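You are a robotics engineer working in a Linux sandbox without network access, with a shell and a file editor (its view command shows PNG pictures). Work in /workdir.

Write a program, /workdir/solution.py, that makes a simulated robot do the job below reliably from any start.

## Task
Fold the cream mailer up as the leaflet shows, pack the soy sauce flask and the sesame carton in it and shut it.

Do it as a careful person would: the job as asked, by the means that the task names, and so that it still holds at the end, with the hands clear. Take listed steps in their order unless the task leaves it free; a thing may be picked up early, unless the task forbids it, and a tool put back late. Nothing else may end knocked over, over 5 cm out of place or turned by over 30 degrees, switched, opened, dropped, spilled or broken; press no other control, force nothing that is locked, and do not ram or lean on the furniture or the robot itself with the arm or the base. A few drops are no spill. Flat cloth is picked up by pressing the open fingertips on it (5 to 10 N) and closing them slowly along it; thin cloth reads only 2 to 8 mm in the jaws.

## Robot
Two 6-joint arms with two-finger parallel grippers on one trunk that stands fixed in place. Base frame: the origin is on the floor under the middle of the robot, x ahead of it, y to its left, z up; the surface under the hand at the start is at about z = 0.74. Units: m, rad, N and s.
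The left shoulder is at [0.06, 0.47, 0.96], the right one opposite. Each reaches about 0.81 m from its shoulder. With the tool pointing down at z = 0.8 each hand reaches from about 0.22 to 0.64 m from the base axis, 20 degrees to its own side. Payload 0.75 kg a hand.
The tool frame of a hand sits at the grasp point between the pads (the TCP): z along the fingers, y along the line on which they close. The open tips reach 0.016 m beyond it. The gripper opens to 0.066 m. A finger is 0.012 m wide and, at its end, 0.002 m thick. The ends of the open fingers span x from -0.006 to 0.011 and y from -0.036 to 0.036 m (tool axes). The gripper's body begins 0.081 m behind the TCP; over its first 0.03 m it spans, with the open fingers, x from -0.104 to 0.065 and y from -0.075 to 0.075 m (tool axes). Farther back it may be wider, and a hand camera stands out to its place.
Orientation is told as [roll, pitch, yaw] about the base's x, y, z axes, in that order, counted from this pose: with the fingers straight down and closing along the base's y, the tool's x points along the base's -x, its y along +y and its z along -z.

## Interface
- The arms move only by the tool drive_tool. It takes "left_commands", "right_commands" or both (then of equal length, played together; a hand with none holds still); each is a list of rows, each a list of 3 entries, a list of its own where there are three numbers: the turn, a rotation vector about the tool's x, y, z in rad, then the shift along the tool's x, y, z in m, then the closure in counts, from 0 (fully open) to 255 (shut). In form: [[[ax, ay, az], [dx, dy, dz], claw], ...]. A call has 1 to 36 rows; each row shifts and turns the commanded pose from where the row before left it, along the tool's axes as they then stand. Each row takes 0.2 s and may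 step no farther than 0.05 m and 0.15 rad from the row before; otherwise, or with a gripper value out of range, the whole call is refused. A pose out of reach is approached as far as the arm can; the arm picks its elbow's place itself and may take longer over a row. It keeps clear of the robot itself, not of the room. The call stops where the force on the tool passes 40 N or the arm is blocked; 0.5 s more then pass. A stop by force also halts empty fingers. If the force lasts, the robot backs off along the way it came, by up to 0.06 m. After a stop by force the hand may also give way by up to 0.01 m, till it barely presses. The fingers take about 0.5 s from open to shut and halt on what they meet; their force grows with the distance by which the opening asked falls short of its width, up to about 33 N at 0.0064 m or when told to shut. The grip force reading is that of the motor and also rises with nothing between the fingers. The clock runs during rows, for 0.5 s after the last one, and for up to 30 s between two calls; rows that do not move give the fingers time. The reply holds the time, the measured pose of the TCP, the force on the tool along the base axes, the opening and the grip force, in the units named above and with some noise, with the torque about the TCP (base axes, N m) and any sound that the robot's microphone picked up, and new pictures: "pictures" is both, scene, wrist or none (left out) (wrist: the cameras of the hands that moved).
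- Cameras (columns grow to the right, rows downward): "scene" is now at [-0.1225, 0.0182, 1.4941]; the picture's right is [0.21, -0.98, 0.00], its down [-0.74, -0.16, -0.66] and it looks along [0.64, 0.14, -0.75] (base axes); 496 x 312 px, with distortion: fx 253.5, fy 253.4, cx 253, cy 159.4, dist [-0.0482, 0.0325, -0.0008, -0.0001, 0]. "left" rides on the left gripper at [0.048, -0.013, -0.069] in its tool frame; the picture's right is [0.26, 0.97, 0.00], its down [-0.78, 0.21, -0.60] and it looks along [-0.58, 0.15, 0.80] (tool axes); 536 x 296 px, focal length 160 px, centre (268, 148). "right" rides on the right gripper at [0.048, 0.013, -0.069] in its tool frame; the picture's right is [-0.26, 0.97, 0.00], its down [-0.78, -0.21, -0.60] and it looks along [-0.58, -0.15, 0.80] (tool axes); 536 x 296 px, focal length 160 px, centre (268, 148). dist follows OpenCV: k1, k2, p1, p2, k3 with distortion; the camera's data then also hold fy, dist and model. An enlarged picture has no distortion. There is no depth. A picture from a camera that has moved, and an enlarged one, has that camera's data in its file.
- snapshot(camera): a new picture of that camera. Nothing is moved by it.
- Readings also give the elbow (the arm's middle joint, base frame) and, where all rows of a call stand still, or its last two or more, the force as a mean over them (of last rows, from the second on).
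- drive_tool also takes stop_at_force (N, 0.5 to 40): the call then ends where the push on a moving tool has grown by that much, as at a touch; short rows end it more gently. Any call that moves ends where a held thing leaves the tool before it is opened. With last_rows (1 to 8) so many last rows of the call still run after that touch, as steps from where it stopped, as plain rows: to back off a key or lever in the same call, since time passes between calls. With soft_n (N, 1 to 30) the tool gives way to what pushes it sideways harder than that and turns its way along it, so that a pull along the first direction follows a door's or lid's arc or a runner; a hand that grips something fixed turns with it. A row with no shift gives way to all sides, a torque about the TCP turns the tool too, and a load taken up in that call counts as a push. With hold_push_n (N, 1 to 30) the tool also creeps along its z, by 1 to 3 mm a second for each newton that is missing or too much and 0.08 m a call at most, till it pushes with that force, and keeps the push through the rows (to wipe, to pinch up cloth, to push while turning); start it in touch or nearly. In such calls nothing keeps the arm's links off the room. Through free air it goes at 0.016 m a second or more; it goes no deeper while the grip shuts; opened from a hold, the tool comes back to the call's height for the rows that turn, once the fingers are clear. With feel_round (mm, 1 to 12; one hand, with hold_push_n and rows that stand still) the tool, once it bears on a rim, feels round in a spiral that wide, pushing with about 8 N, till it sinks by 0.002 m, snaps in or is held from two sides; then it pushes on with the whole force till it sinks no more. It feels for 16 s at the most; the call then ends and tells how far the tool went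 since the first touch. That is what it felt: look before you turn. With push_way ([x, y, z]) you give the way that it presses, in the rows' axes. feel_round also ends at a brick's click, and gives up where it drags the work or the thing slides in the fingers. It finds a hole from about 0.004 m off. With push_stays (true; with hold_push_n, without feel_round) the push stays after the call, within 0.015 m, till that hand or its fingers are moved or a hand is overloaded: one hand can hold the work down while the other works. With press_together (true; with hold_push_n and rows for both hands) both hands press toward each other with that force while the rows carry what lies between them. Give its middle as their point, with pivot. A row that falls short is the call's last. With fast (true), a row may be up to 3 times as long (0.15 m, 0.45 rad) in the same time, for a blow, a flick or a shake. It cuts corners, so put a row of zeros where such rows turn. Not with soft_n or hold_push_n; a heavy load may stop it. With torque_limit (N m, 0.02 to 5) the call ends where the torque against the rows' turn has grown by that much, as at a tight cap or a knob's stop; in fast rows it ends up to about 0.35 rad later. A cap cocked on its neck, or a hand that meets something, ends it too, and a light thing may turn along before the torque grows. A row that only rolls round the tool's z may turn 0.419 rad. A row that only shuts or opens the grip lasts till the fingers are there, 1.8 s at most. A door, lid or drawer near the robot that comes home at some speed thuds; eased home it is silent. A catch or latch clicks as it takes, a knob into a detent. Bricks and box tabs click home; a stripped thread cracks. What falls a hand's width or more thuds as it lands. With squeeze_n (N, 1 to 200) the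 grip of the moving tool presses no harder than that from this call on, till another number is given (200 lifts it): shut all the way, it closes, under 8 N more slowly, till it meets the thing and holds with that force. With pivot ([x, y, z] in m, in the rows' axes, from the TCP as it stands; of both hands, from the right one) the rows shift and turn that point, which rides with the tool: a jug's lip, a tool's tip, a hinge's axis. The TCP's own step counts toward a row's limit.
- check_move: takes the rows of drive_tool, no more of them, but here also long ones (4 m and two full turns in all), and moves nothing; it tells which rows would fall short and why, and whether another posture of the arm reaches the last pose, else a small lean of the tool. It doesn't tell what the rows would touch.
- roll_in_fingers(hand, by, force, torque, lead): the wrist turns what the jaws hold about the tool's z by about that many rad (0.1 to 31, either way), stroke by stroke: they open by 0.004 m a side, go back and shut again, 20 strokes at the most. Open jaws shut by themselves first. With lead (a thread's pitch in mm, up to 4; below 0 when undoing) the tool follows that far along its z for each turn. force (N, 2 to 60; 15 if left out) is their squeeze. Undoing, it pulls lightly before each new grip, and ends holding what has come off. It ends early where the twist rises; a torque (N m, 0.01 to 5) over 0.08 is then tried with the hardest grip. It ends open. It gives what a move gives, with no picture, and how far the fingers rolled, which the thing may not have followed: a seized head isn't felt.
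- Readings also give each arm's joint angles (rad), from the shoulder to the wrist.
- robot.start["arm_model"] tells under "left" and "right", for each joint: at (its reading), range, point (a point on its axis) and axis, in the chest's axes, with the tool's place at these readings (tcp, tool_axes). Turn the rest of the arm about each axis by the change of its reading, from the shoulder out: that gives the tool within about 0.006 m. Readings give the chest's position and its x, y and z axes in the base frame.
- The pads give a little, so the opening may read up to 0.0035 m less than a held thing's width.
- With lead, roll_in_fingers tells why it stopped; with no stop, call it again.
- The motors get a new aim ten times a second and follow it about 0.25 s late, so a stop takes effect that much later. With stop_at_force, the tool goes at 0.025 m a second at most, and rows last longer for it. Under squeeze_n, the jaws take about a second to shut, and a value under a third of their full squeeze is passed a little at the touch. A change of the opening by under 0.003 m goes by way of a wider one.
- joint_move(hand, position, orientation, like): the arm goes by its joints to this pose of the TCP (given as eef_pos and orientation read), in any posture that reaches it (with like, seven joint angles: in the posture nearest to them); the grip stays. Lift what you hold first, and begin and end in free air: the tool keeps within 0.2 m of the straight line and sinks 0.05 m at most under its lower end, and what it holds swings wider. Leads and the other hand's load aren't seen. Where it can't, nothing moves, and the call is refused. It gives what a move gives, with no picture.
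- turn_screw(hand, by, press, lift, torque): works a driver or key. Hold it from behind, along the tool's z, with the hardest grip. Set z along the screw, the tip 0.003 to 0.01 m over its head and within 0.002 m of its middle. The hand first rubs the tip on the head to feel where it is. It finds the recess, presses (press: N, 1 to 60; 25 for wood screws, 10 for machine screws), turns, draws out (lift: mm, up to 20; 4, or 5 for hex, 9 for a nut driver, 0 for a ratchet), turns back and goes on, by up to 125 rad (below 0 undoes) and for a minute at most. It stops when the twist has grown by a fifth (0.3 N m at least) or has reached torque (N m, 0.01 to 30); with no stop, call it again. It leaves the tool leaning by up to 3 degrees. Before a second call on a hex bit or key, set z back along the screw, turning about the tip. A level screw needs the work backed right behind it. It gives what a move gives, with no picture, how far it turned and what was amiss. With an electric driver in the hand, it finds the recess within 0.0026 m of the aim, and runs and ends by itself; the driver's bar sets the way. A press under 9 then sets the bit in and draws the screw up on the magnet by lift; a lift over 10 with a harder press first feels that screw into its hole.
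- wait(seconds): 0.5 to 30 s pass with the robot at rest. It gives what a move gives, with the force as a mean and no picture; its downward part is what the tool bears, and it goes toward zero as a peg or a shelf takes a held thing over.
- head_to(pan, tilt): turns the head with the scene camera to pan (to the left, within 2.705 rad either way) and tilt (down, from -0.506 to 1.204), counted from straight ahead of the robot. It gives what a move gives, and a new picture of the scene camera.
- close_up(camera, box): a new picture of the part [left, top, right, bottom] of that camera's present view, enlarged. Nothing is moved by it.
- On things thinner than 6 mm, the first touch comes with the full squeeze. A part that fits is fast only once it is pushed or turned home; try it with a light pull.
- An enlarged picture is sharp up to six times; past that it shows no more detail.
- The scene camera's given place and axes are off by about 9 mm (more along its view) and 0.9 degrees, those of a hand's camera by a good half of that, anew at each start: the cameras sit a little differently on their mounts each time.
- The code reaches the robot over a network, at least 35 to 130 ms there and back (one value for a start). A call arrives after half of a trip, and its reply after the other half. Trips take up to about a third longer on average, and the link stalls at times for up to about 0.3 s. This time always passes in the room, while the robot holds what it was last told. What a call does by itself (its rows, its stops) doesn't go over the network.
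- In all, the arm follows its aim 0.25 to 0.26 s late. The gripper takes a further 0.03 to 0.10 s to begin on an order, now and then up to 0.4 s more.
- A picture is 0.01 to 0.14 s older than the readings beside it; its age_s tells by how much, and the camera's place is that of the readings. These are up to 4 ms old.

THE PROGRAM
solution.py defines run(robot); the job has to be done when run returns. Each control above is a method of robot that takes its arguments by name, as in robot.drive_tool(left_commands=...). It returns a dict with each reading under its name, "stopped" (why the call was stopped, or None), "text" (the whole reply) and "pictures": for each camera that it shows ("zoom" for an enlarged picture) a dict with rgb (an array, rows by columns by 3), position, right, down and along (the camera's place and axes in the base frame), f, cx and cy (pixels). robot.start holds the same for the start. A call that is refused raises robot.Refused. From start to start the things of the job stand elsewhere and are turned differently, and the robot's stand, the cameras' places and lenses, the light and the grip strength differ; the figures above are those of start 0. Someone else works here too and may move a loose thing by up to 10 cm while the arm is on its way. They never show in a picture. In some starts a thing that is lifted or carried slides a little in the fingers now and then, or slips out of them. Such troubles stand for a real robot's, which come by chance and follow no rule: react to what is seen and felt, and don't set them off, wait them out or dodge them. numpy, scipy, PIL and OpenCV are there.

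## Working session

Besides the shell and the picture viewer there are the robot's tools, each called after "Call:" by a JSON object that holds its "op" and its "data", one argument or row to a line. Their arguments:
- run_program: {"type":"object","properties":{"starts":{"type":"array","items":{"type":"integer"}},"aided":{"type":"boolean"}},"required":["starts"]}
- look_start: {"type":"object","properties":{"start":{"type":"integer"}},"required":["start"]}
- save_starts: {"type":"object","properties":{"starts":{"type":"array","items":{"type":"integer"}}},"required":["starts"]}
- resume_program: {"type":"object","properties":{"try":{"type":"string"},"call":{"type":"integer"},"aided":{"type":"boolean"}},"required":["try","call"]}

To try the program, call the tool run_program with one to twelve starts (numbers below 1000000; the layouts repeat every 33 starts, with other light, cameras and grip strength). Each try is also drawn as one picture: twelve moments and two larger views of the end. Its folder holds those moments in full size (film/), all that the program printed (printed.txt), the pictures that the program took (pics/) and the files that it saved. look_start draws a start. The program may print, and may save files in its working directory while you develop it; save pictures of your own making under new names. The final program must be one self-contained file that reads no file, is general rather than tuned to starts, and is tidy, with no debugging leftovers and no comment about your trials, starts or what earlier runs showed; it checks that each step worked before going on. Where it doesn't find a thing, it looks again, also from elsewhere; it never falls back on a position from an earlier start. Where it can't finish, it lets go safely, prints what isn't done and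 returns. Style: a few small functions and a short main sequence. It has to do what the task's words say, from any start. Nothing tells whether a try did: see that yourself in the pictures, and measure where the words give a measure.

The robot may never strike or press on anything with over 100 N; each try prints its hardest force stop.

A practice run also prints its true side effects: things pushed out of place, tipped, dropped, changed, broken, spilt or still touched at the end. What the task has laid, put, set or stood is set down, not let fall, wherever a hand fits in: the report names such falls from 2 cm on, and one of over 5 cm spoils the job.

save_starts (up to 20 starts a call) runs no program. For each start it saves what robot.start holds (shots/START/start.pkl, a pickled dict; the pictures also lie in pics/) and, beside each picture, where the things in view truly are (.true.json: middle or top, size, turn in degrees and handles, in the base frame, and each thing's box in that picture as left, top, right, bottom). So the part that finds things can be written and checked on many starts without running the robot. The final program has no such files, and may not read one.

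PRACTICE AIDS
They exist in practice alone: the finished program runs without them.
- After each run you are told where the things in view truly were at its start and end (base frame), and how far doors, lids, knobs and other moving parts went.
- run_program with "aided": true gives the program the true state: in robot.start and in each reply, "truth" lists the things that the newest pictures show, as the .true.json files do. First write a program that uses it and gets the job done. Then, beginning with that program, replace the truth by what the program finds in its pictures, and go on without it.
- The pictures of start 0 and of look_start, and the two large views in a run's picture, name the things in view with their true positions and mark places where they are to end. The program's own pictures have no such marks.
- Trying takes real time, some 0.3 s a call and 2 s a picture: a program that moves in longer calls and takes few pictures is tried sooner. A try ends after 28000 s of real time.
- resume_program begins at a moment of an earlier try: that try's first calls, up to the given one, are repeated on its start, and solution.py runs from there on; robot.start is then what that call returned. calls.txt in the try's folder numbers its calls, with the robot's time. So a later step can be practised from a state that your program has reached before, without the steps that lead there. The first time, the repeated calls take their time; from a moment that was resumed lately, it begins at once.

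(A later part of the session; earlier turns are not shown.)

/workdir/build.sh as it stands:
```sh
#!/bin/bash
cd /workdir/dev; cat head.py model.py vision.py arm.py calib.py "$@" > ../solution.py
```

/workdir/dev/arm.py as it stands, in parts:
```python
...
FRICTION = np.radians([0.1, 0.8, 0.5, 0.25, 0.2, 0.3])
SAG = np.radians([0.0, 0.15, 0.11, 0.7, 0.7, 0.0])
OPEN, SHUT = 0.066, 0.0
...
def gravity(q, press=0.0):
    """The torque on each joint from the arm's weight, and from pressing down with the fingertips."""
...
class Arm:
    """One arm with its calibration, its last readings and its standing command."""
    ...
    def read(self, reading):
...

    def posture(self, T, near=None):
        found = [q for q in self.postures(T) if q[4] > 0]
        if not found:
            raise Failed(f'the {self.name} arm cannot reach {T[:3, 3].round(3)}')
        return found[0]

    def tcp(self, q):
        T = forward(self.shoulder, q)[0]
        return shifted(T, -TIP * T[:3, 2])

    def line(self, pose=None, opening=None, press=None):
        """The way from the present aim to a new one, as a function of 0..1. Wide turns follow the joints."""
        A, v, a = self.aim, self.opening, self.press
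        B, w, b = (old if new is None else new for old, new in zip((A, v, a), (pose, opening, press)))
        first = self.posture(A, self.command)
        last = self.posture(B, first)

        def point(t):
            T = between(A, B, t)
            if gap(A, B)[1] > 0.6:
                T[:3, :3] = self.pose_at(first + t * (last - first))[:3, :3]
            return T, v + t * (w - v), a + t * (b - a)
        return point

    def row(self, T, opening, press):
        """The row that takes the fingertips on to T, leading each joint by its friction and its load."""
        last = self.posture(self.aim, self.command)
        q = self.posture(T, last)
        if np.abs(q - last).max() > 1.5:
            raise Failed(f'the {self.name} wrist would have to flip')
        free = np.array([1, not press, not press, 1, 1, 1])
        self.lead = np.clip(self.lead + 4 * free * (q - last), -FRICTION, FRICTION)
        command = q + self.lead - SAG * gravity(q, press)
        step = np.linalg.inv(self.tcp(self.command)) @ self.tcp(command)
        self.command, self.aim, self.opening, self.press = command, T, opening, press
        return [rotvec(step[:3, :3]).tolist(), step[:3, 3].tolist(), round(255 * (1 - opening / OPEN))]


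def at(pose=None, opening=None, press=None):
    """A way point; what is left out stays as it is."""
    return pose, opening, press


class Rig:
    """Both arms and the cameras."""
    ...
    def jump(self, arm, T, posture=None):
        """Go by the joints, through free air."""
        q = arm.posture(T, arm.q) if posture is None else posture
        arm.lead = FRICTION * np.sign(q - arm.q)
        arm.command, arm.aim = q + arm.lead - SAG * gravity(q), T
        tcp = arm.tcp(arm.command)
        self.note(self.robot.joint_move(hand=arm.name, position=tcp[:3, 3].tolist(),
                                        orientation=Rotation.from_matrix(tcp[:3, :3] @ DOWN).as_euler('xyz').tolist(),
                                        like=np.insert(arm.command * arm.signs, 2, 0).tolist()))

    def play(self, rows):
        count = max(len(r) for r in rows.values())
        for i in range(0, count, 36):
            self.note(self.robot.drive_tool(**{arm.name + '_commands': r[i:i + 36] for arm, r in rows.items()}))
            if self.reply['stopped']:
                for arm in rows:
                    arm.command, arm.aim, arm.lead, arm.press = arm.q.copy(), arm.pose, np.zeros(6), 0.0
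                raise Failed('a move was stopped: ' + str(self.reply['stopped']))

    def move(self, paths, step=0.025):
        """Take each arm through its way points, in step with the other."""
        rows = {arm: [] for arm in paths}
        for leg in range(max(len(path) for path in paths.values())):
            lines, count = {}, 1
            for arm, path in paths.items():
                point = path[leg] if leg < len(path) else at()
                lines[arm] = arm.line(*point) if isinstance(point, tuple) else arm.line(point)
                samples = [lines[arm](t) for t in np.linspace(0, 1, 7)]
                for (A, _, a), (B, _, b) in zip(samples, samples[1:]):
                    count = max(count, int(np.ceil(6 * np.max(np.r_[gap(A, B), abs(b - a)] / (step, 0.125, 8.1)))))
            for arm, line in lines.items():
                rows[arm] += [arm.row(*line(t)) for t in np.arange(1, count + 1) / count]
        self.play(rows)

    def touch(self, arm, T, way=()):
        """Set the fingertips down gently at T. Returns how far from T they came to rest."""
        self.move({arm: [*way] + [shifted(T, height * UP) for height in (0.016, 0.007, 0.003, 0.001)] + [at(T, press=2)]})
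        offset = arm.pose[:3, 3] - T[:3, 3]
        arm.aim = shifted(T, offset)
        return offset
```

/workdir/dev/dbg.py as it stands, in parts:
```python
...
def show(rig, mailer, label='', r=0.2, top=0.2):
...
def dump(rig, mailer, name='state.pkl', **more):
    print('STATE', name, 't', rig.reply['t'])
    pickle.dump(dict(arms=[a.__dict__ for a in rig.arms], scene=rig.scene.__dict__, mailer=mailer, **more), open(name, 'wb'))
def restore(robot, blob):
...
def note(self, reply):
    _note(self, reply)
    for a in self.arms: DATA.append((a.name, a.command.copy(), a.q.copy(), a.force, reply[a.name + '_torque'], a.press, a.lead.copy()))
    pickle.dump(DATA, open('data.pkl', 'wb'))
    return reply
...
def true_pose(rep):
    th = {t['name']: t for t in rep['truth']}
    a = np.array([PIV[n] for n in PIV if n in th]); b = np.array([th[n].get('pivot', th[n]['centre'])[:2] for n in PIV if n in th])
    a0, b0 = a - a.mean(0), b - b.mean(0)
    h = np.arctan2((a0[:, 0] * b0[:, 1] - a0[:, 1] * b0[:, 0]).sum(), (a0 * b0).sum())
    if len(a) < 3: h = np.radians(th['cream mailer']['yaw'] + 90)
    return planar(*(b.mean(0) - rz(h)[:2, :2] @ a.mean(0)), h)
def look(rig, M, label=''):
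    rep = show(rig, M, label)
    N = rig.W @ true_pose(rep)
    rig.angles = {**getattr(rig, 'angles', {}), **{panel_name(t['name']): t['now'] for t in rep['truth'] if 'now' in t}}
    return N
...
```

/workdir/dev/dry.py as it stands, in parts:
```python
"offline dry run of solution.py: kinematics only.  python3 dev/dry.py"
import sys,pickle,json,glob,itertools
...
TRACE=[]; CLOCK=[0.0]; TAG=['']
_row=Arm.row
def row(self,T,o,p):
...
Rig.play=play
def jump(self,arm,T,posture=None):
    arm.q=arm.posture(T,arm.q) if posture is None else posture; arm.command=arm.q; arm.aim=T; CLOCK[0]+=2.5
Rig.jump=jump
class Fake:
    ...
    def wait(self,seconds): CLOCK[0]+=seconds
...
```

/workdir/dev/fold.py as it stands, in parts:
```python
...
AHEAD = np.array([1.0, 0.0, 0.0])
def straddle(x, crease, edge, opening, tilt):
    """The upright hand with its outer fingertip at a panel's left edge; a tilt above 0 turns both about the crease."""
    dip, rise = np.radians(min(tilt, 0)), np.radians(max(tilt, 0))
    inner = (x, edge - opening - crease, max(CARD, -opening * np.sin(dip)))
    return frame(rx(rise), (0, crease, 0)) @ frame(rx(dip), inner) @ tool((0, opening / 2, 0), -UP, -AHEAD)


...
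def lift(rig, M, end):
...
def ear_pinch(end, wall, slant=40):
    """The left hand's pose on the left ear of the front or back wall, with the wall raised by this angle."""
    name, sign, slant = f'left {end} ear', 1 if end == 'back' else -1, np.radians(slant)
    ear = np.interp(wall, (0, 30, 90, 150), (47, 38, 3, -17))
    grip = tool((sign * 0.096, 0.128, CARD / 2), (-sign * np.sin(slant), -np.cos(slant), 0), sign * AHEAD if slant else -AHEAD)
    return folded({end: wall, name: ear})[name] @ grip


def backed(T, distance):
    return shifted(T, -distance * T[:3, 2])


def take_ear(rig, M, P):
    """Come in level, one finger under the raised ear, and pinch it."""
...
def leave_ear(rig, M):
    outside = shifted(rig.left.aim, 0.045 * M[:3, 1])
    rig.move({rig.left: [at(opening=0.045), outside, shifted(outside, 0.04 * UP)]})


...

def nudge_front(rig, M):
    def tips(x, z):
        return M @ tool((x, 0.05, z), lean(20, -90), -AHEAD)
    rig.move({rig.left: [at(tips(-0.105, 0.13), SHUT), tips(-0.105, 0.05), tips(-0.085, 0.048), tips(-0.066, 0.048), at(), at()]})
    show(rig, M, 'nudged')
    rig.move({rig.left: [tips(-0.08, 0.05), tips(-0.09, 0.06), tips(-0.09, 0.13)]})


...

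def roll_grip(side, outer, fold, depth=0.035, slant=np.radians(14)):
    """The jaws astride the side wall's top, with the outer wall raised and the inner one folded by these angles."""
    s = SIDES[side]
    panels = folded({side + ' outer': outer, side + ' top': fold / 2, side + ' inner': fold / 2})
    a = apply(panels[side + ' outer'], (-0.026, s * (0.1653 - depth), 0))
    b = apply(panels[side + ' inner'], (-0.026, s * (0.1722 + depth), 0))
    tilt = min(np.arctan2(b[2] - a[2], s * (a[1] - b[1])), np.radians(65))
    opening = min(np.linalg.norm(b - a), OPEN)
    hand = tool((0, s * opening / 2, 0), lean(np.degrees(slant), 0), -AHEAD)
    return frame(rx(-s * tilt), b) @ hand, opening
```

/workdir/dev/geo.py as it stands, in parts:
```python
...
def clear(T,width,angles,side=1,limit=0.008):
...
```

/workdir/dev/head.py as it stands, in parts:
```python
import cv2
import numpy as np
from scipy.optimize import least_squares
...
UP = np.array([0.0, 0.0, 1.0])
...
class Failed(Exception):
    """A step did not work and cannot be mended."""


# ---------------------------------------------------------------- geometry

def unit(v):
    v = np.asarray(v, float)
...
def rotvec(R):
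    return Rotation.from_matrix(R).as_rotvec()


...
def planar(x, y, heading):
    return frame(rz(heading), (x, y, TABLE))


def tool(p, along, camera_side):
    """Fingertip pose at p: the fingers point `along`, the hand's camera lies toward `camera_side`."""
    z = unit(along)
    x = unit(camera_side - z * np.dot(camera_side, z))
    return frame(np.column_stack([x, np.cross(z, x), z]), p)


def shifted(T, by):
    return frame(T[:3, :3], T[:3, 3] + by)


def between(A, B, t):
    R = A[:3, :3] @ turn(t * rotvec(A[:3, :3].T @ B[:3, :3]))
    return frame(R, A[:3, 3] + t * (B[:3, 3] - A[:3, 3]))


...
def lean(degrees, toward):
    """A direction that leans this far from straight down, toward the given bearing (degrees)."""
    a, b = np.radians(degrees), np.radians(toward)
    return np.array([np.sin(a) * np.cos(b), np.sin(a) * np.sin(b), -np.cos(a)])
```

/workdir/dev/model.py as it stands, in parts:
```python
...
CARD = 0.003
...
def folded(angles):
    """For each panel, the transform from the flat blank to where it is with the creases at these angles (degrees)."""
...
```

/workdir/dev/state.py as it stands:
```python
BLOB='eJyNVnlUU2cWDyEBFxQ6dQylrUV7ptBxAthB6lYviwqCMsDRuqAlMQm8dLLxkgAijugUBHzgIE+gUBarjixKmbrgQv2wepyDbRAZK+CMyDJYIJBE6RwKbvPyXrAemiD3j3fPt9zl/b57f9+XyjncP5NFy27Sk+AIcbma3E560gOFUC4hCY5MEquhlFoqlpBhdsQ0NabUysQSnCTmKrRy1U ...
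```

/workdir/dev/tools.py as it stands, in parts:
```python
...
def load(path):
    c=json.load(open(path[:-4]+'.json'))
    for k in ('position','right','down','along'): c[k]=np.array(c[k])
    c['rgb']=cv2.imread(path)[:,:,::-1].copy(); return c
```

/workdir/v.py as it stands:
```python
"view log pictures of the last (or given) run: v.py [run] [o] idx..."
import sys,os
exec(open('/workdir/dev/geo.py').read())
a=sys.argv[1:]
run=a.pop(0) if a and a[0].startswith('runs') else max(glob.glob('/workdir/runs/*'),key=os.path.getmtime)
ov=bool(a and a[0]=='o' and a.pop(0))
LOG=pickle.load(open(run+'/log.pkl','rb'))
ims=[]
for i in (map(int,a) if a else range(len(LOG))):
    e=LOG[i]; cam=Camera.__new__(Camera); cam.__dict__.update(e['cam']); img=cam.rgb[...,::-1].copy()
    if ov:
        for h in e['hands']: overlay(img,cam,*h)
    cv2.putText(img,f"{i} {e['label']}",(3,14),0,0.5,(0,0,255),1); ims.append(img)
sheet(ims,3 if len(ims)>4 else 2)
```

```bash
cd /workdir; cat dev/lib.py; cat > /tmp/g1.py <<'E'
exec(open('/workdir/dev/geo.py').read())
exec(open('/workdir/dev/fold.py').read())
A={'back':88,'front':88,'left back ear':78,'left front ear':78,'left outer':40,'left top':15}
for x,y,l,b in ((-0.02,-0.045,35,90),(-0.02,-0.045,35,65),(-0.015,-0.05,40,70),(-0.01,-0.05,45,70),(-0.02,-0.06,45,75),(-0.02,-0.06,35,70)):
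    for cs in (-AHEAD,np.array([-1,0.3,0])):
        T=tool((x,y,CARD),lean(l,b),cs)
        print(x,y,l,b,cs,clear(T,0,A,-1,0.015))
E
python3 /tmp/g1.py
```

```text
import sys,pickle,json,glob
exec(''.join(open('/workdir/dev/'+f+'.py').read() for f in('head','model','vision','arm','calib')))
np.set_printoptions(precision=4,suppress=True,linewidth=200)
-0.02 -0.045 35 90 [-1. -0. -0.] {'f+/table': 3, 'f+/floor': 1, 'f+/right front ear': 14, 'f-/table': 2, 'f-/floor': 0, 'f-/right front ear': 11, 'rail/front': 14, 'rail/right front ear': 11, 'd405/lid': -4, 'd405/right back ear': 4, 'd405/right wing': -23, 'cam/front': 0, 'cam/right front ear': 1}
-0.02 -0.045 35 90 [-1.   0.3  0. ] {'f+/table': 2, 'f+/floor': 0, 'f+/front': 13, 'f+/right front ear': 13, 'f-/table': 1, 'f-/floor': -1, 'f-/front': 13, 'f-/right front ear': 4, 'rail/front': 14, 'rail/right front ear': -3, 'd405/lid': 7, 'd405/right back ear': 1, 'd405/right wing': -20, 'cam/front': 4, 'cam/right front ear': 10}
-0.02 -0.045 35 65 [-1. -0. -0.] {'f+/table': 2, 'f+/floor': 0, 'f+/front': -4, 'f+/right front ear': 7, 'f-/table': 1, 'f-/floor': -1, 'f-/front': -5, 'f-/right front ear': -5, 'rail/front': 6, 'rail/right front ear': -7, 'd405/lid': 4, 'd405/right wing': 3, 'cam/front': 4, 'cam/right front ear': 6}
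-0.02 -0.045 35 65 [-1.   0.3  0. ] {'f+/table': 3, 'f+/floor': 0, 'f+/front': -2, 'f+/right front ear': 12, 'f-/table': 1, 'f-/floor': -1, 'f-/front': -7, 'f-/right front ear': -9, 'rail/front': 6, 'rail/right front ear': -7, 'd405/right wing': 2, 'cam/front': 3, 'cam/right front ear': 9}
-0.015 -0.05 40 70 [-1. -0. -0.] {'f+/table': 2, 'f+/floor': 0, 'f+/front': 1, 'f+/right front ear': 0, 'f-/table': 1, 'f-/floor': -1, 'f-/front': 2, 'f-/right front ear': -1, 'rail/front': 8, 'rail/right front ear': -7, 'd405/lid': 12, 'd405/right wing': -3, 'cam/front': -2, 'cam/right front ear': -2}
-0.015 -0.05 40 70 [-1.   0.3  0. ] {'f+/table': 3, 'f+/floor': 0, 'f+/front': 1, 'f+/right front ear': 2, 'f-/table': 2, 'f-/floor': -1, 'f-/front': 1, 'f-/right front ear': -4, 'rail/front': 8, 'rail/right front ear': -10, 'd405/right wing': -5, 'cam/front': -3, 'cam/right front ear': -2}
-0.01 -0.05 45 70 [-1. -0. -0.] {'f+/table': 2, 'f+/floor': 0, 'f+/front': 4, 'f+/right front ear': 2, 'f-/table': 1, 'f-/floor': -1, 'f-/front': 6, 'f-/right front ear': 1, 'rail/front': 7, 'rail/right front ear': -5, 'rail/right outer': 9, 'rail/right top': 9, 'rail/right inner': 14, 'motor/right front ear': 12, 'd405/right wing': -5, 'cam/front': -5, 'cam/right front ear': -5}
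-0.01 -0.05 45 70 [-1.   0.3  0. ] {'f+/table': 3, 'f+/floor': 0, 'f+/front': 5, 'f+/right front ear': 2, 'f-/table': 1, 'f-/floor': -1, 'f-/front': 5, 'f-/right front ear': -3, 'rail/front': 7, 'rail/right front ear': -14, 'rail/right outer': 11, 'rail/right top': 11, 'rail/right inner': 11, 'motor/right front ear': 12, 'd405/right wing': 2, 'cam/front': -6, 'cam/right front ear': -5}
-0.02 -0.06 45 75 [-1. -0. -0.] {'f+/table': 2, 'f+/floor': 0, 'f+/front': 3, 'f+/right front ear': -2, 'f-/table': 1, 'f-/floor': -1, 'f-/front': 7, 'f-/right front ear': -3, 'f-/right outer': 12, 'rail/right front ear': -6, 'rail/right top': 13, 'rail/right inner': 9, 'd405/right wing': -3, 'cam/front': 4, 'cam/right front ear': 0}
-0.02 -0.06 45 75 [-1.   0.3  0. ] {'f+/table': 3, 'f+/floor': 0, 'f+/front': 6, 'f+/right front ear': -1, 'f-/table': 1, 'f-/floor': -1, 'f-/front': 7, 'f-/right front ear': -6, 'f-/right outer': 11, 'rail/right front ear': -6, 'rail/right top': 13, 'rail/right inner': 10, 'd405/right wing': 11, 'cam/front': 4, 'cam/right front ear': -1}
-0.02 -0.06 35 70 [-1. -0. -0.] {'f+/table': 2, 'f+/floor': 0, 'f+/front': 1, 'f+/right front ear': 0, 'f-/table': 1, 'f-/floor': -1, 'f-/front': 2, 'f-/right front ear': -3, 'rail/right front ear': 1, 'd405/lid': 12, 'd405/right wing': -1, 'cam/front': 1, 'cam/right front ear': 1}
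-0.02 -0.06 35 70 [-1.   0.3  0. ] {'f+/table': 3, 'f+/floor': 0, 'f+/front': 2, 'f+/right front ear': 2, 'f-/table': 2, 'f-/floor': -1, 'f-/front': 2, 'f-/right front ear': -7, 'rail/right front ear': 1, 'd405/right wing': -3, 'cam/front': 1, 'cam/right front ear': 2}
```

```bash
cd /workdir; grep -n -A14 "^def hold" runs/034_start1/solution.py; sed -n '/^def run/,$p' runs/034_start1/solution.py; cat dev/e11.py | head -30
```

```text
610:def hold_panel(rig, M):
611-    """The right hand presses the flat right side panel on the table."""
612-    T = M @ tool((0, -0.19, CARD), lean(22, 90), (0, -1, 0))
613-    rig.touch(rig.right, T, [at(shifted(T, 0.1 * UP), OPEN)])
614-    rig.move({rig.right: [at(press=20)]})
615-
616-
617-def ear_push(side, end, wall, angle):
618-    """The pose of the shut fingertips behind an ear that stands at this angle."""
619-    s, t, name = SIDES[side], 1 if end == 'back' else -1, f'{side} {end} ear'
620-    radius = np.interp(angle, (-28, 90), (0.046, 0.038))
621-    bearing = np.interp(angle, (0, 140), (100, 75) if end == 'back' else (65, 85))
622-    point = apply(folded({end: wall, name: angle})[name], (t * 0.083, s * (0.095 + radius), -0.004))
623-    return tool(point, lean(53, -s * bearing), -AHEAD)
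624-
def run(robot):
    rig, M, d = restore(robot, BLOB)
    rig.W = M @ np.linalg.inv(true_pose(show(rig, M, 'start')))
    M = walls(rig, M)
    L, R = rig.left, rig.right
    hold_panel(rig, M)
    M = look(rig, M, 'held')
    fold_ear(rig, L, M, 'back', 74)
    M = look(rig, M, 'ear done')
    fold_ear(rig, L, M, 'front', 80)
    M = look(rig, M, 'ear done')
    dump(rig, M, 'ears.pkl', W=rig.W)
    M = lift(rig, M, 'left inner', -0.002, 33)
    take_ear(rig, M, M @ panel_pinch(0, 5, 35))
    rig.move({L: [M @ panel_pinch(90 * t, 5 + 10 * t, 35 - 10 * t) for t in np.linspace(0.1, 1, 10)]})
    show(rig, M, 'stage 1'); rig.robot.wait(seconds=3)
    rig.move({L: [M @ panel_pinch(90 - 35 * t, 15 - 8 * t, 25 - 8 * t) for t in np.linspace(0.25, 1, 4)]})
    rig.move({L: [at(opening=0.04), backed(L.aim, 0.05)]})
    M = look(rig, M, 'let go')
    dump(rig, M, 'stage1.pkl', W=rig.W)
    def G(*a):
        T, o = roll_grip('left', *a); return at(M @ T, o)
    rig.move({L: [at(shifted(G(45, 20)[0], 0.04 * M[:3, 1] + 0.02 * UP), OPEN), G(45, 20)]}); show(rig, M, 'touch')
    rig.move({L: [G(a, f) for a, f in ((55, 25), (65, 30), (75, 35), (85, 40), (90, 50))]}); show(rig, M, '50')
    rig.move({L: [G(90, f) for f in range(60, 101, 10)]}); show(rig, M, '100')
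    rig.move({L: [G(90, f) for f in range(110, 141, 10)]}); show(rig, M, '140')
    rig.move({L: [G(90, f) for f in range(150, 181, 10)] + [at(opening=SHUT), at(), at()]}); show(rig, M, '180'); print(L.width)
    dump(rig, M, W=rig.W)
    rig.move({L: [at(opening=0.04), at()]}); show(rig, M, 'open')
def run(robot):
    rig, M, d = restore(robot, BLOB)
    rig.W = M @ np.linalg.inv(true_pose(show(rig, M, 'start')))
    M = walls(rig, M)
    L, R = rig.left, rig.right
    hold_panel(rig, M)
    M = look(rig, M, 'held')
    fold_ear(rig, L, M, 'back', 74)
    M = look(rig, M, 'ear done')
    fold_ear(rig, L, M, 'front', 80)
    M = look(rig, M, 'ear done')
    dump(rig, M, 'ears.pkl', W=rig.W)
    M = lift(rig, M, 'left inner', -0.002, 33)
    take_ear(rig, M, M @ panel_pinch(0, 5, 35))
    rig.move({L: [M @ panel_pinch(90 * t, 5 + 10 * t, 35 - 10 * t) for t in np.linspace(0.1, 1, 10)]})
    show(rig, M, 'stage 1'); rig.robot.wait(seconds=3)
    rig.move({L: [M @ panel_pinch(90 - 35 * t, 15 - 8 * t, 25 - 8 * t) for t in np.linspace(0.25, 1, 4)]})
    rig.move({L: [at(opening=0.04), backed(L.aim, 0.05)]})
    M = look(rig, M, 'let go')
    dump(rig, M, 'stage1.pkl', W=rig.W)
    def G(*a):
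        T, o = roll_grip('left', *a); return at(M @ T, o)
    rig.move({L: [at(shifted(G(45, 20)[0], 0.04 * M[:3, 1] + 0.02 * UP), OPEN), G(45, 20)]}); show(rig, M, 'touch')
    rig.move({L: [G(a, f) for a, f in ((55, 25), (65, 30), (75, 35), (85, 40), (90, 50))]}); show(rig, M, '50')
    rig.move({L: [G(90, f) for f in range(60, 101, 10)]}); show(rig, M, '100')
    rig.move({L: [G(90, f) for f in range(110, 141, 10)]}); show(rig, M, '140')
    rig.move({L: [G(90, f) for f in range(150, 181, 10)] + [at(opening=SHUT), at(), at()]}); show(rig, M, '180'); print(L.width)
    dump(rig, M, W=rig.W)
    rig.move({L: [at(opening=0.04), at()]}); show(rig, M, 'open')
```

```bash
cd /workdir; python3 dev/blob.py runs/040_start1/stage1.pkl; cp dev/state.py dev/state_040_122.py; python3 dev/blob.py runs/034_start1/ears.pkl; cp dev/state.py dev/state_034_100.py
python3 - <<'E'
s=open('dev/arm.py').read()
old=s[s.index("    def row(self, T, opening, press):"):s.index("def at(pose")]
new='''    def target(self, T, opening, press):
        """The command that takes the fingertips on to T, leading each joint by its friction and its load."""
        last, q = self.posture(self.aim), self.posture(T)
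        if np.abs(q - last).max() > 1.5:
            raise Failed(f'the {self.name} wrist would have to flip')
        free = np.array([1, not press, not press, 1, 1, 1])
        self.lead = np.clip(self.lead + 4 * free * (q - last), -FRICTION, FRICTION)
        self.aim, self.opening, self.press = T, opening, press
        return q + self.lead - SAG * gravity(q, press), opening

    def row(self, command, opening):
        step = np.linalg.inv(self.tcp(self.command)) @ self.tcp(command)
        self.command = command
        return [rotvec(step[:3, :3]).tolist(), step[:3, 3].tolist(), round(255 * (1 - opening / OPEN))]


'''
s=s.replace(old,new)
old=s[s.index("    def play(self, rows):"):s.index("    def move(self")]
new='''    def play(self, targets):
        """Send the arms' commands. A grip that runs empty on the way does not end the move."""
        done, count = 0, len(next(iter(targets.values())))
        while done < count:
            rows = {arm.name + '_commands': [arm.row(*t) for t in some[done:done + 36]] for arm, some in targets.items()}
            stopped = self.note(self.robot.drive_tool(**rows))['stopped']
            if not stopped:
                done += 36
                continue
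            print('STOP', stopped)
            for arm in targets:
                arm.command = arm.q.copy()
            if 'left the tool' not in stopped:
                for arm in targets:
                    arm.aim, arm.lead, arm.press = arm.pose, np.zeros(6), 0.0
                raise Stopped('a move was stopped: ' + stopped)
            done += int(re.search(r'row (\\d+)', stopped)[1]) - 1

'''
s=s.replace(old,new)
s=s.replace("rows[arm] += [arm.row(*line(t))","rows[arm] += [arm.target(*line(t))")
s=s.replace("def posture(self, T, near=None):","def posture(self, T):").replace("self.posture(A, self.command)","self.posture(A)").replace("self.posture(B, first)","self.posture(B)").replace("arm.posture(T, arm.q)","arm.posture(T)")
open('dev/arm.py','w').write(s)
s=open('dev/head.py').read()
s=s.replace("import cv2\n","import re\n\nimport cv2\n",1).replace('''cannot be mended."""
''','''cannot be mended."""


class Stopped(Failed):
    """An arm met more resistance than it may."""
''')
open('dev/head.py','w').write(s)
s=open('dev/dry.py').read()
a=s.index("_row=Arm.row"); b=s.index("def jump")
s=s[:a]+'''_t=Arm.target
def target(self,T,o,p):
    r=_t(self,T,o,p)
    q=self.posture(T)
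    if TRACE and TRACE[-1][0]==self.name and np.abs(q-TRACE[-1][3]).max()>0.45: print('!! fast joint',TAG[0],self.name,np.degrees(q).round())
    TRACE.append((self.name,T,o,q,TAG[0])); return r
Arm.target=target
def play(self,rows,**kw):
    n=max(len(r) for r in rows.values()); CLOCK[0]+=0.2*n+0.6*np.ceil(n/36)
    for a in rows:
        for t in rows[a]:
            r=a.row(*t)
            if np.linalg.norm(r[0])>0.15 or np.linalg.norm(r[1])>0.05: print('!! long row',TAG[0],a.name,np.linalg.norm(r[0]),np.linalg.norm(r[1]))
        a.q=a.posture(a.aim); a.width=a.opening+0.003
Rig.play=play
'''+s[b:].replace("arm.posture(T,arm.q)","arm.posture(T)")
open('dev/dry.py','w').write(s)
s=open('dev/fold.py').read()
s=s.replace("def nudge_front","""def leave_lid(rig):
    rig.move({rig.right: [at(opening=0.04, press=0), at(), backed(rig.right.aim, 0.1)]})


def hold_panel(rig, M):
    \"\"\"The right hand presses the flat right side panel on the table.\"\"\"
    T = M @ tool((0, -0.19, CARD), lean(22, 90), (0, -1, 0))
    rig.touch(rig.right, T, [at(shifted(T, 0.1 * UP), OPEN)])
    rig.move({rig.right: [at(press=20)]})


def nudge_front""")
s=s.replace("def roll_grip(side, outer, fold, depth=0.035,","def roll_grip(side, outer, fold, widest=OPEN, depth=0.035,").replace("opening = min(np.linalg.norm(b - a), OPEN)","opening = min(np.linalg.norm(b - a), widest)")
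open('dev/fold.py','w').write(s)
E
cat > dev/e13.py <<'E'
def run(robot):
    rig, M, d = restore(robot, BLOB)
    rig.W = d['W']
    L, R = rig.left, rig.right
    for a in rig.arms: a.read(robot.start)
    M = look(rig, M, 'start')
    leave_lid(rig)
    M = look(rig, M, 'left lid')
    hold_panel(rig, M)
    M = look(rig, M, 'held')
    dump(rig, M, 'held.pkl', W=rig.W)
    def G(*a):
        T, o = roll_grip('left', *a); return at(M @ T, o)
    T = G(30, 15, 0.035)[0]
    rig.move({L: [at(shifted(T, 0.07 * M[:3, 1] + 0.06 * UP), 0.035), shifted(T, 0.07 * M[:3, 1] + 0.005 * UP), T]}); show(rig, M, 'under')
    rig.move({L: [G(40, 18, 0.045), G(50, 22, 0.055)] + [G(a, f) for a, f in ((60, 26), (70, 32), (78, 40), (84, 50))]}); show(rig, M, '50')
    rig.move({L: [G(84, f) for f in range(60, 101, 10)]}); show(rig, M, '100')
    for f in (120, 135, 150, 160, 170):
        rig.move({L: [G(86, f - 5), G(86, f)]}); show(rig, M, str(f)); print(L.width, L.opening, L.force)
        if np.linalg.norm(L.force) > 25: return
    rig.move({L: [G(90, 180), at(opening=SHUT), at(), at()]}); show(rig, M, '180'); print(L.width)
    dump(rig, M, W=rig.W)
    rig.move({L: [at(opening=0.04), at()]}); show(rig, M, 'open')
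E
./build.sh fold.py dbg.py state_040_122.py e13.py; python3 dev/dry.py
```

```text
  0s start [ -3   2 126 -36  45  31] [  46   50   79  130   41 -125]
  2s left lid [ -3   2 126 -36  45  31] [  38   38  103  130   52 -133]
  8s held [ -3   2 126 -36  45  31] [ 55  40  93  21  26 -32]
  12s under [ 18  38 122 -70  70  77] [ 55  40  93  21  26 -32]
  13s 50 [  0  31 132 -86  64  78] [ 55  40  93  21  26 -32]
  15s 100 [ -9  23 134 -85  44  71] [ 55  40  93  21  26 -32]
  16s 120 [-16  18 134 -78  31  61] [ 55  40  93  21  26 -32]
0.04749807621135332 0.044498076211353314 [ 0.4 -0.4 -3.7]
  17s 135 [-20  17 134 -68  23  50] [ 55  40  93  21  26 -32]
0.039459478863090175 0.03645947886309017 [ 0.4 -0.4 -3.7]
  18s 150 [-24  16 133 -51  18  31] [ 55  40  93  21  26 -32]
0.0309151106360437 0.0279151106360437 [ 0.4 -0.4 -3.7]
  19s 160 [-27  16 132 -34  16  13] [ 55  40  93  21  26 -32]
0.025009795695721735 0.022009795695721736 [ 0.4 -0.4 -3.7]
  20s 170 [-30  16 131 -14  16  -7] [ 55  40  93  21  26 -32]
0.01898948608661129 0.01598948608661129 [ 0.4 -0.4 -3.7]
  22s 180 [-35  17 128  14  21 -36] [ 55  40  93  21  26 -32]
0.003
  23s open [-35  17 128  14  21 -36] [ 55  40  93  21  26 -32]
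time 22.8
```

Call:
{"op": "resume_program", "data": {
  "try": "040_start1",
  "call": 122,
  "aided": true
}}

```text
start 1: the program ran to its end; ended at 241 s after 26 calls; force stops 0; side effects: mailer right inner is still touched; mailer left inner is still touched; picture: runs/041_start1/film.png
truly, at the start (base frame, m): cream mailer middle [0.362, 0.128, 0.741], turned -91.0 degrees; soy sauce flask middle [0.405, -0.341, 0.759], turned 124.0 degrees; cream mailer inside top [0.366, 0.128, 0.743], turned -91.0 degrees; sesame carton middle [0.357, -0.268, 0.758], turned 117.0 degrees; cream mailer front wall middle [0.269, 0.129, 0.741], turned to 0.0 degrees (shut 90.0, open 0.0); cream mailer right outer wall middle [0.36, -0.004, 0.741], turned to -0.0 degrees (shut 90.0, open 0.0); cream mailer back wall middle [0.454, 0.127, 0.741], turned to -0.0 degrees (shut 90.0, open 0.0); cream mailer right front ear middle [0.269, 0.008, 0.741], turned to -0.0 degrees (shut 90.0, open 0.0); cream mailer right wall top middle [0.36, -0.041, 0.741], turned to 0.0 degrees (shut 90.0, open 0.0); cream mailer right back ear middle [0.452, 0.006, 0.741], turned to 0.0 degrees (shut 90.0, open 0.0); cream mailer left outer wall middle [0.363, 0.26, 0.741], turned to -0.0 degrees (shut 90.0, open 0.0); cream mailer left front ear middle [0.272, 0.25, 0.741], turned to -0.0 degrees (shut 90.0, open 0.0); yellow board middle [0.384, -0.304, 0.744], turned 121.0 degrees; cream mailer left back ear middle [0.454, 0.249, 0.741], turned to 0.0 degrees (shut 90.0, open 0.0); cream mailer right inner wall middle [0.36, -0.077, 0.741], turned to 0.0 degrees (shut 90.0, open 0.0); cream mailer left wall top middle [0.363, 0.297, 0.741], turned to 0.0 degrees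 (shut 90.0, open 0.0)
truly, at the end (base frame, m): cream mailer middle [0.382, 0.176, 0.742], turned -103.0 degrees; soy sauce flask middle [0.405, -0.341, 0.759], turned 124.0 degrees; cream mailer inside top [0.386, 0.175, 0.743], turned -103.0 degrees; sesame carton middle [0.357, -0.268, 0.758], turned 117.0 degrees; cream mailer right inner wall middle [0.336, -0.024, 0.741], turned to 0.5 degrees (shut 90.0, open 0.0); cream mailer left front ear middle [0.365, 0.278, 0.778], turned to 89.2 degrees (shut 90.0, open 0.0); cream mailer left wall top middle [0.404, 0.272, 0.811], turned to 39.6 degrees (shut 90.0, open 0.0); cream mailer left inner wall middle [0.398, 0.248, 0.789], turned to 99.5 degrees (shut 90.0, open 0.0); cream mailer right wall top middle [0.344, 0.012, 0.741], turned to -0.4 degrees (shut 90.0, open 0.0); cream mailer left outer wall middle [0.404, 0.273, 0.775], turned to 88.5 degrees (shut 90.0, open 0.0); cream mailer right outer wall middle [0.353, 0.048, 0.742], turned to -0.0 degrees (shut 90.0, open 0.0); cream mailer left back ear middle [0.443, 0.26, 0.779], turned to 89.1 degrees (shut 90.0, open 0.0); cream mailer front wall middle [0.319, 0.191, 0.774], turned to 79.2 degrees (shut 90.0, open 0.0); cream mailer right back ear middle [0.42, 0.043, 0.773], turned to -0.8 degrees (shut 90.0, open 0.0); cream mailer right front ear middle [0.291, 0.073, 0.773], turned to -1.0 degrees (shut 90.0, open 0.0); cream mailer back wall middle [0.447, 0.161, 0.774], turned to 77.0 degrees (shut 90.0, open 0.0)
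truly, parts that move: cream mailer front wall turns from 90 (shut) to 0 (open) degrees: 0 at the start, 0 to 92.3 on the way, 79.2 at the end; cream mailer right outer wall turns from 90 (shut) to 0 (open) degrees: -0 at the start, -0 to 2.3 on the way, -0 at the end; cream mailer back wall turns from 90 (shut) to 0 (open) degrees: -0 at the start, -0 to 78 on the way, 77 at the end; cream mailer right front ear turns from 90 (shut) to 0 (open) degrees: -0 at the start, -1.1 to -0 on the way, -1 at the end; cream mailer right wall top turns from 90 (shut) to 0 (open) degrees: 0 at the start, -0.5 to 3.9 on the way, -0.4 at the end; cream mailer right back ear turns from 90 (shut) to 0 (open) degrees: 0 at the start, -0.9 to 0 on the way, -0.8 at the end; cream mailer left outer wall turns from 90 (shut) to 0 (open) degrees: -0 at the start, -0 to 93 on the way, 88.5 at the end; cream mailer left front ear turns from 90 (shut) to 0 (open) degrees: -0 at the start, -0 to 105.5 on the way, 89.2 at the end
0 start |  @378,176,744 -12/1 Ltop=14 back=77 Louter=38 Lfe=80 Lbe=76 | L [-13 184 140] R [ 87 -57 136]
1 left lid |  @378,176,741 -12/0 Ltop=14 Louter=37 Lfe=80 Lbe=76 | L [-12 185 141] R [  87 -157  148]
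2 held |  @380,177,742 -12/0 Ltop=14 Louter=37 Lfe=80 Lbe=76 | L [-11 185 142] R [   0 -189    4]
STATE held.pkl t 222.9
3 under |  @380,177,742 -12/0 Ltop=14 Louter=37 Lfe=80 Lbe=76 | L [-27 195  49] R [  -1 -190    3]
4 50 |  @379,177,741 -12/0 Ltop=25 Lfe=90 Linner=8 Louter=90 Lbe=92 front=79 | L [-27  96  73] R [  -1 -191    3]
5 100 |  @379,177,741 -12/0 Ltop=63 Lfe=99 Louter=92 Linner=18 Lbe=103 front=79 | L [-26  86  58] R [  -1 -190    3]
6 120 |  @379,177,741 -12/0 Lfe=105 Ltop=53 Louter=93 Linner=58 Lbe=103 front=79 | L [-25  86  52] R [  -1 -191    3]
0.0455 0.044498076211353314 [0.5 0.8 1.3]
7 135 |  @379,177,741 -12/0 Lfe=100 Ltop=46 Linner=83 Louter=92 Lbe=98 front=79 | L [-23  85  49] R [  -1 -191    3]
0.0357 0.03645947886309017 [-2.5  1.3  3. ]
8 150 |  @381,177,741 -13/0 Lfe=91 Ltop=40 Linner=100 Louter=90 Lbe=92 front=79 | L [-20  88  49] R [  -1 -191    3]
0.0288 0.0279151106360437 [-1.7  1.1  5.9]
9 160 |  @381,177,741 -13/0 Lfe=89 Ltop=38 Linner=107 Louter=89 Lbe=89 front=79 | L [-19  90  48] R [  -1 -191    3]
0.0247 0.022009795695721736 [-6.1  3.4  9.3]
10 170 |  @382,176,741 -13/0 Lfe=89 Ltop=38 Linner=111 Louter=89 Lbe=89 front=79 | L [-18  90  48] R [  -1 -191    3]
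0.0223 0.01598948608661129 [-3.5  2.  14.7]
11 180 |  @382,176,741 -13/0 Lfe=90 Ltop=41 Linner=112 Louter=90 Lbe=89 front=79 | L [-18  90  46] R [  -1 -191    3]
0.0216
STATE state.pkl t 238.4
12 open |  @382,176,742 -13/0 Lfe=89 Ltop=40 Linner=100 Louter=88 Lbe=89 front=79 back=77 | L [-18  88  47] R [  -1 -191    3] left hand out of reach, approached as far as the arm can: row 1 (row 1: the arm can't take that pose from this posture; short by 0.0 m and 0.052 rad)
```

```bash
cd /workdir; python3 v.py 3 4 5 6 7 8 9 11 12
```

```text
(no output)
```

View /tmp/a.png

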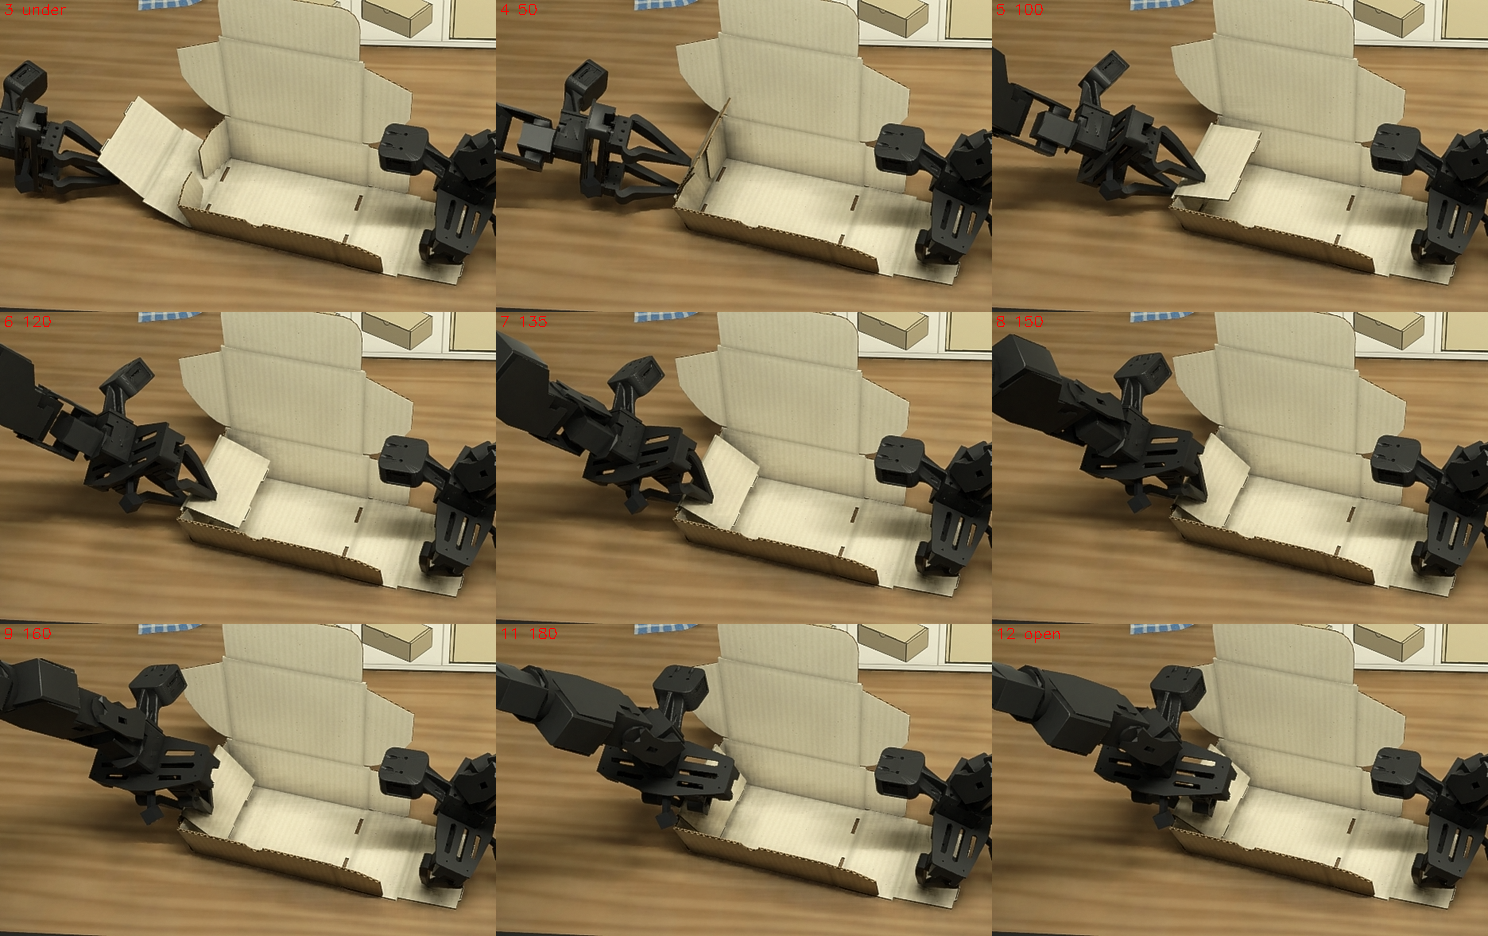

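```bash
cd /workdir
cat > /tmp/g2.py <<'E'
exec(open('/workdir/dev/geo.py').read())
exec(open('/workdir/dev/fold.py').read())
for end in ('back','front'):
  for wall,ear in ((150,-17),(156,-22),(162,-28),(168,-33)):
    name, sign, slant = f'left {end} ear', 1 if end == 'back' else -1, np.radians(40)
    grip = tool((sign * 0.096, 0.128, CARD / 2), (-sign * np.sin(slant), -np.cos(slant), 0), sign * AHEAD)
    A={end:wall,name:ear}
    if end=='front': A['back']=85
    T=folded(A)[name]@grip
    print(end,wall,ear,clear(T,0.002,A,1,0.012))
E
python3 /tmp/g2.py
```

```text
back 150 -17 {'f+/left back ear': -1, 'f-/left back ear': -1, 'rail/table': 10, 'rail/left inner': 4, 'cam/left wing': 9}
back 156 -22 {'f+/left back ear': 0, 'f-/left back ear': -1, 'rail/left inner': 7, 'cam/left wing': 11}
back 162 -28 {'f+/left back ear': 0, 'f-/left back ear': -1, 'rail/left inner': 9}
back 168 -33 {'f+/left back ear': 0, 'f-/left back ear': -1, 'rail/left inner': 7}
front 150 -17 {'f+/left front ear': -1, 'f-/left front ear': -1, 'rail/table': 10, 'rail/left inner': 4, 'cam/left back ear': 12}
front 156 -22 {'f+/left front ear': -1, 'f-/left front ear': 0, 'rail/left inner': 7, 'cam/left back ear': 9}
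front 162 -28 {'f+/left front ear': -1, 'f-/left front ear': 0, 'rail/left inner': 10, 'cam/left back ear': 7}
front 168 -33 {'f+/left front ear': -1, 'f-/left front ear': 0, 'rail/left inner': 7, 'cam/left back ear': 3}
```

```bash
cd /workdir; sed -i 's/ear = np.interp(wall, (0, 30, 90, 150), (47, 38, 3, -17))/ear = np.interp(wall, (0, 30, 90, 150, 170), (47, 38, 3, -17, -35))/' dev/fold.py
cat > dev/e14.py <<'E'
def run(robot):
    rig, M, d = restore(robot, BLOB)
    rig.W = M @ np.linalg.inv(true_pose(show(rig, M, 'start')))
    L, R = rig.left, rig.right
    rig.jump(L, shifted(M @ straddle(0.09, 0.095, 0.155, OPEN, 0), 0.1 * UP))
    M = lift(rig, M, 'back')
    take_ear(rig, M, M @ ear_pinch('back', 0, 0))
    goal = planar(0.335, 0.14, np.radians(15))
    rig.move({L: [between(M, goal, t) @ ear_pinch('back', 0, 0) for t in np.linspace(0.2, 1, 5)]})
    leave_ear(rig, goal)
    M = look(rig, goal, 'carried')
    end, goal = 'back', planar(0.44, 0.18, np.radians(-15))
    take_ear(rig, M, M @ ear_pinch(end, 0))
    rig.move({L: [M @ ear_pinch(end, a) for a in range(10, 61, 10)] + [between(M, goal, t) @ ear_pinch(end, 60 + 30 * t) for t in np.linspace(0.1, 1, 10)]}); M = goal; show(rig, M, '90')
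    dump(rig, M, 'w90.pkl', W=rig.W)
    for peak in (150, 158, 166):
        rig.move({L: [M @ ear_pinch(end, a) for a in np.linspace(96, peak, 10)]}); show(rig, M, str(peak)); print(L.force)
        rig.robot.wait(seconds=12); show(rig, M, 'held')
        rig.move({L: [M @ ear_pinch(end, a) for a in np.linspace(peak - 5, 92, 7)]})
        rig.move({L: [at(opening=0.04), at(), at(), at()]}); show(rig, M, 'rest')
        rig.move({L: [at(opening=SHUT), at(), at()]})
E
./build.sh fold.py dbg.py state0.py e14.py; python3 dev/dry.py | tail -22
```

```text
0.053000000000000005
  20s pinched [-11  36 108 -65  47  39] [  5 -27 123   3  81  11]
0.003
  23s carried [  0  17 137 -76  42  50] [  5 -27 123   3  81  11]
  30s around [  -6   46   98  -47   77 -156] [  5 -27 123   3  81  11]
0.053000000000000005
  31s pinched [  -6   46   98  -47   77 -156] [  5 -27 123   3  81  11]
0.003
  36s 90 [ -2  49  81 -53  70 -52] [  5 -27 123   3  81  11]
  39s 150 [  1  42 111 -88  54  42] [  5 -27 123   3  81  11]
[2.2 0.9 0.4]
  51s held [  1  42 111 -88  54  42] [  5 -27 123   3  81  11]
  55s rest [ -2  49  82 -54  70 -49] [  5 -27 123   3  81  11]
  61s 158 [  0  40 114 -91  52  56] [  5 -27 123   3  81  11]
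[2.2 0.9 0.4]
  73s held [  0  40 114 -91  52  56] [  5 -27 123   3  81  11]
  78s rest [ -2  49  82 -54  70 -49] [  5 -27 123   3  81  11]
  83s 166 [ -1  38 117 -98  49  71] [  5 -27 123   3  81  11]
[2.2 0.9 0.4]
  95s held [ -1  38 117 -98  49  71] [  5 -27 123   3  81  11]
  100s rest [ -2  49  82 -54  70 -49] [  5 -27 123   3  81  11]
time 101.10000000000004
```

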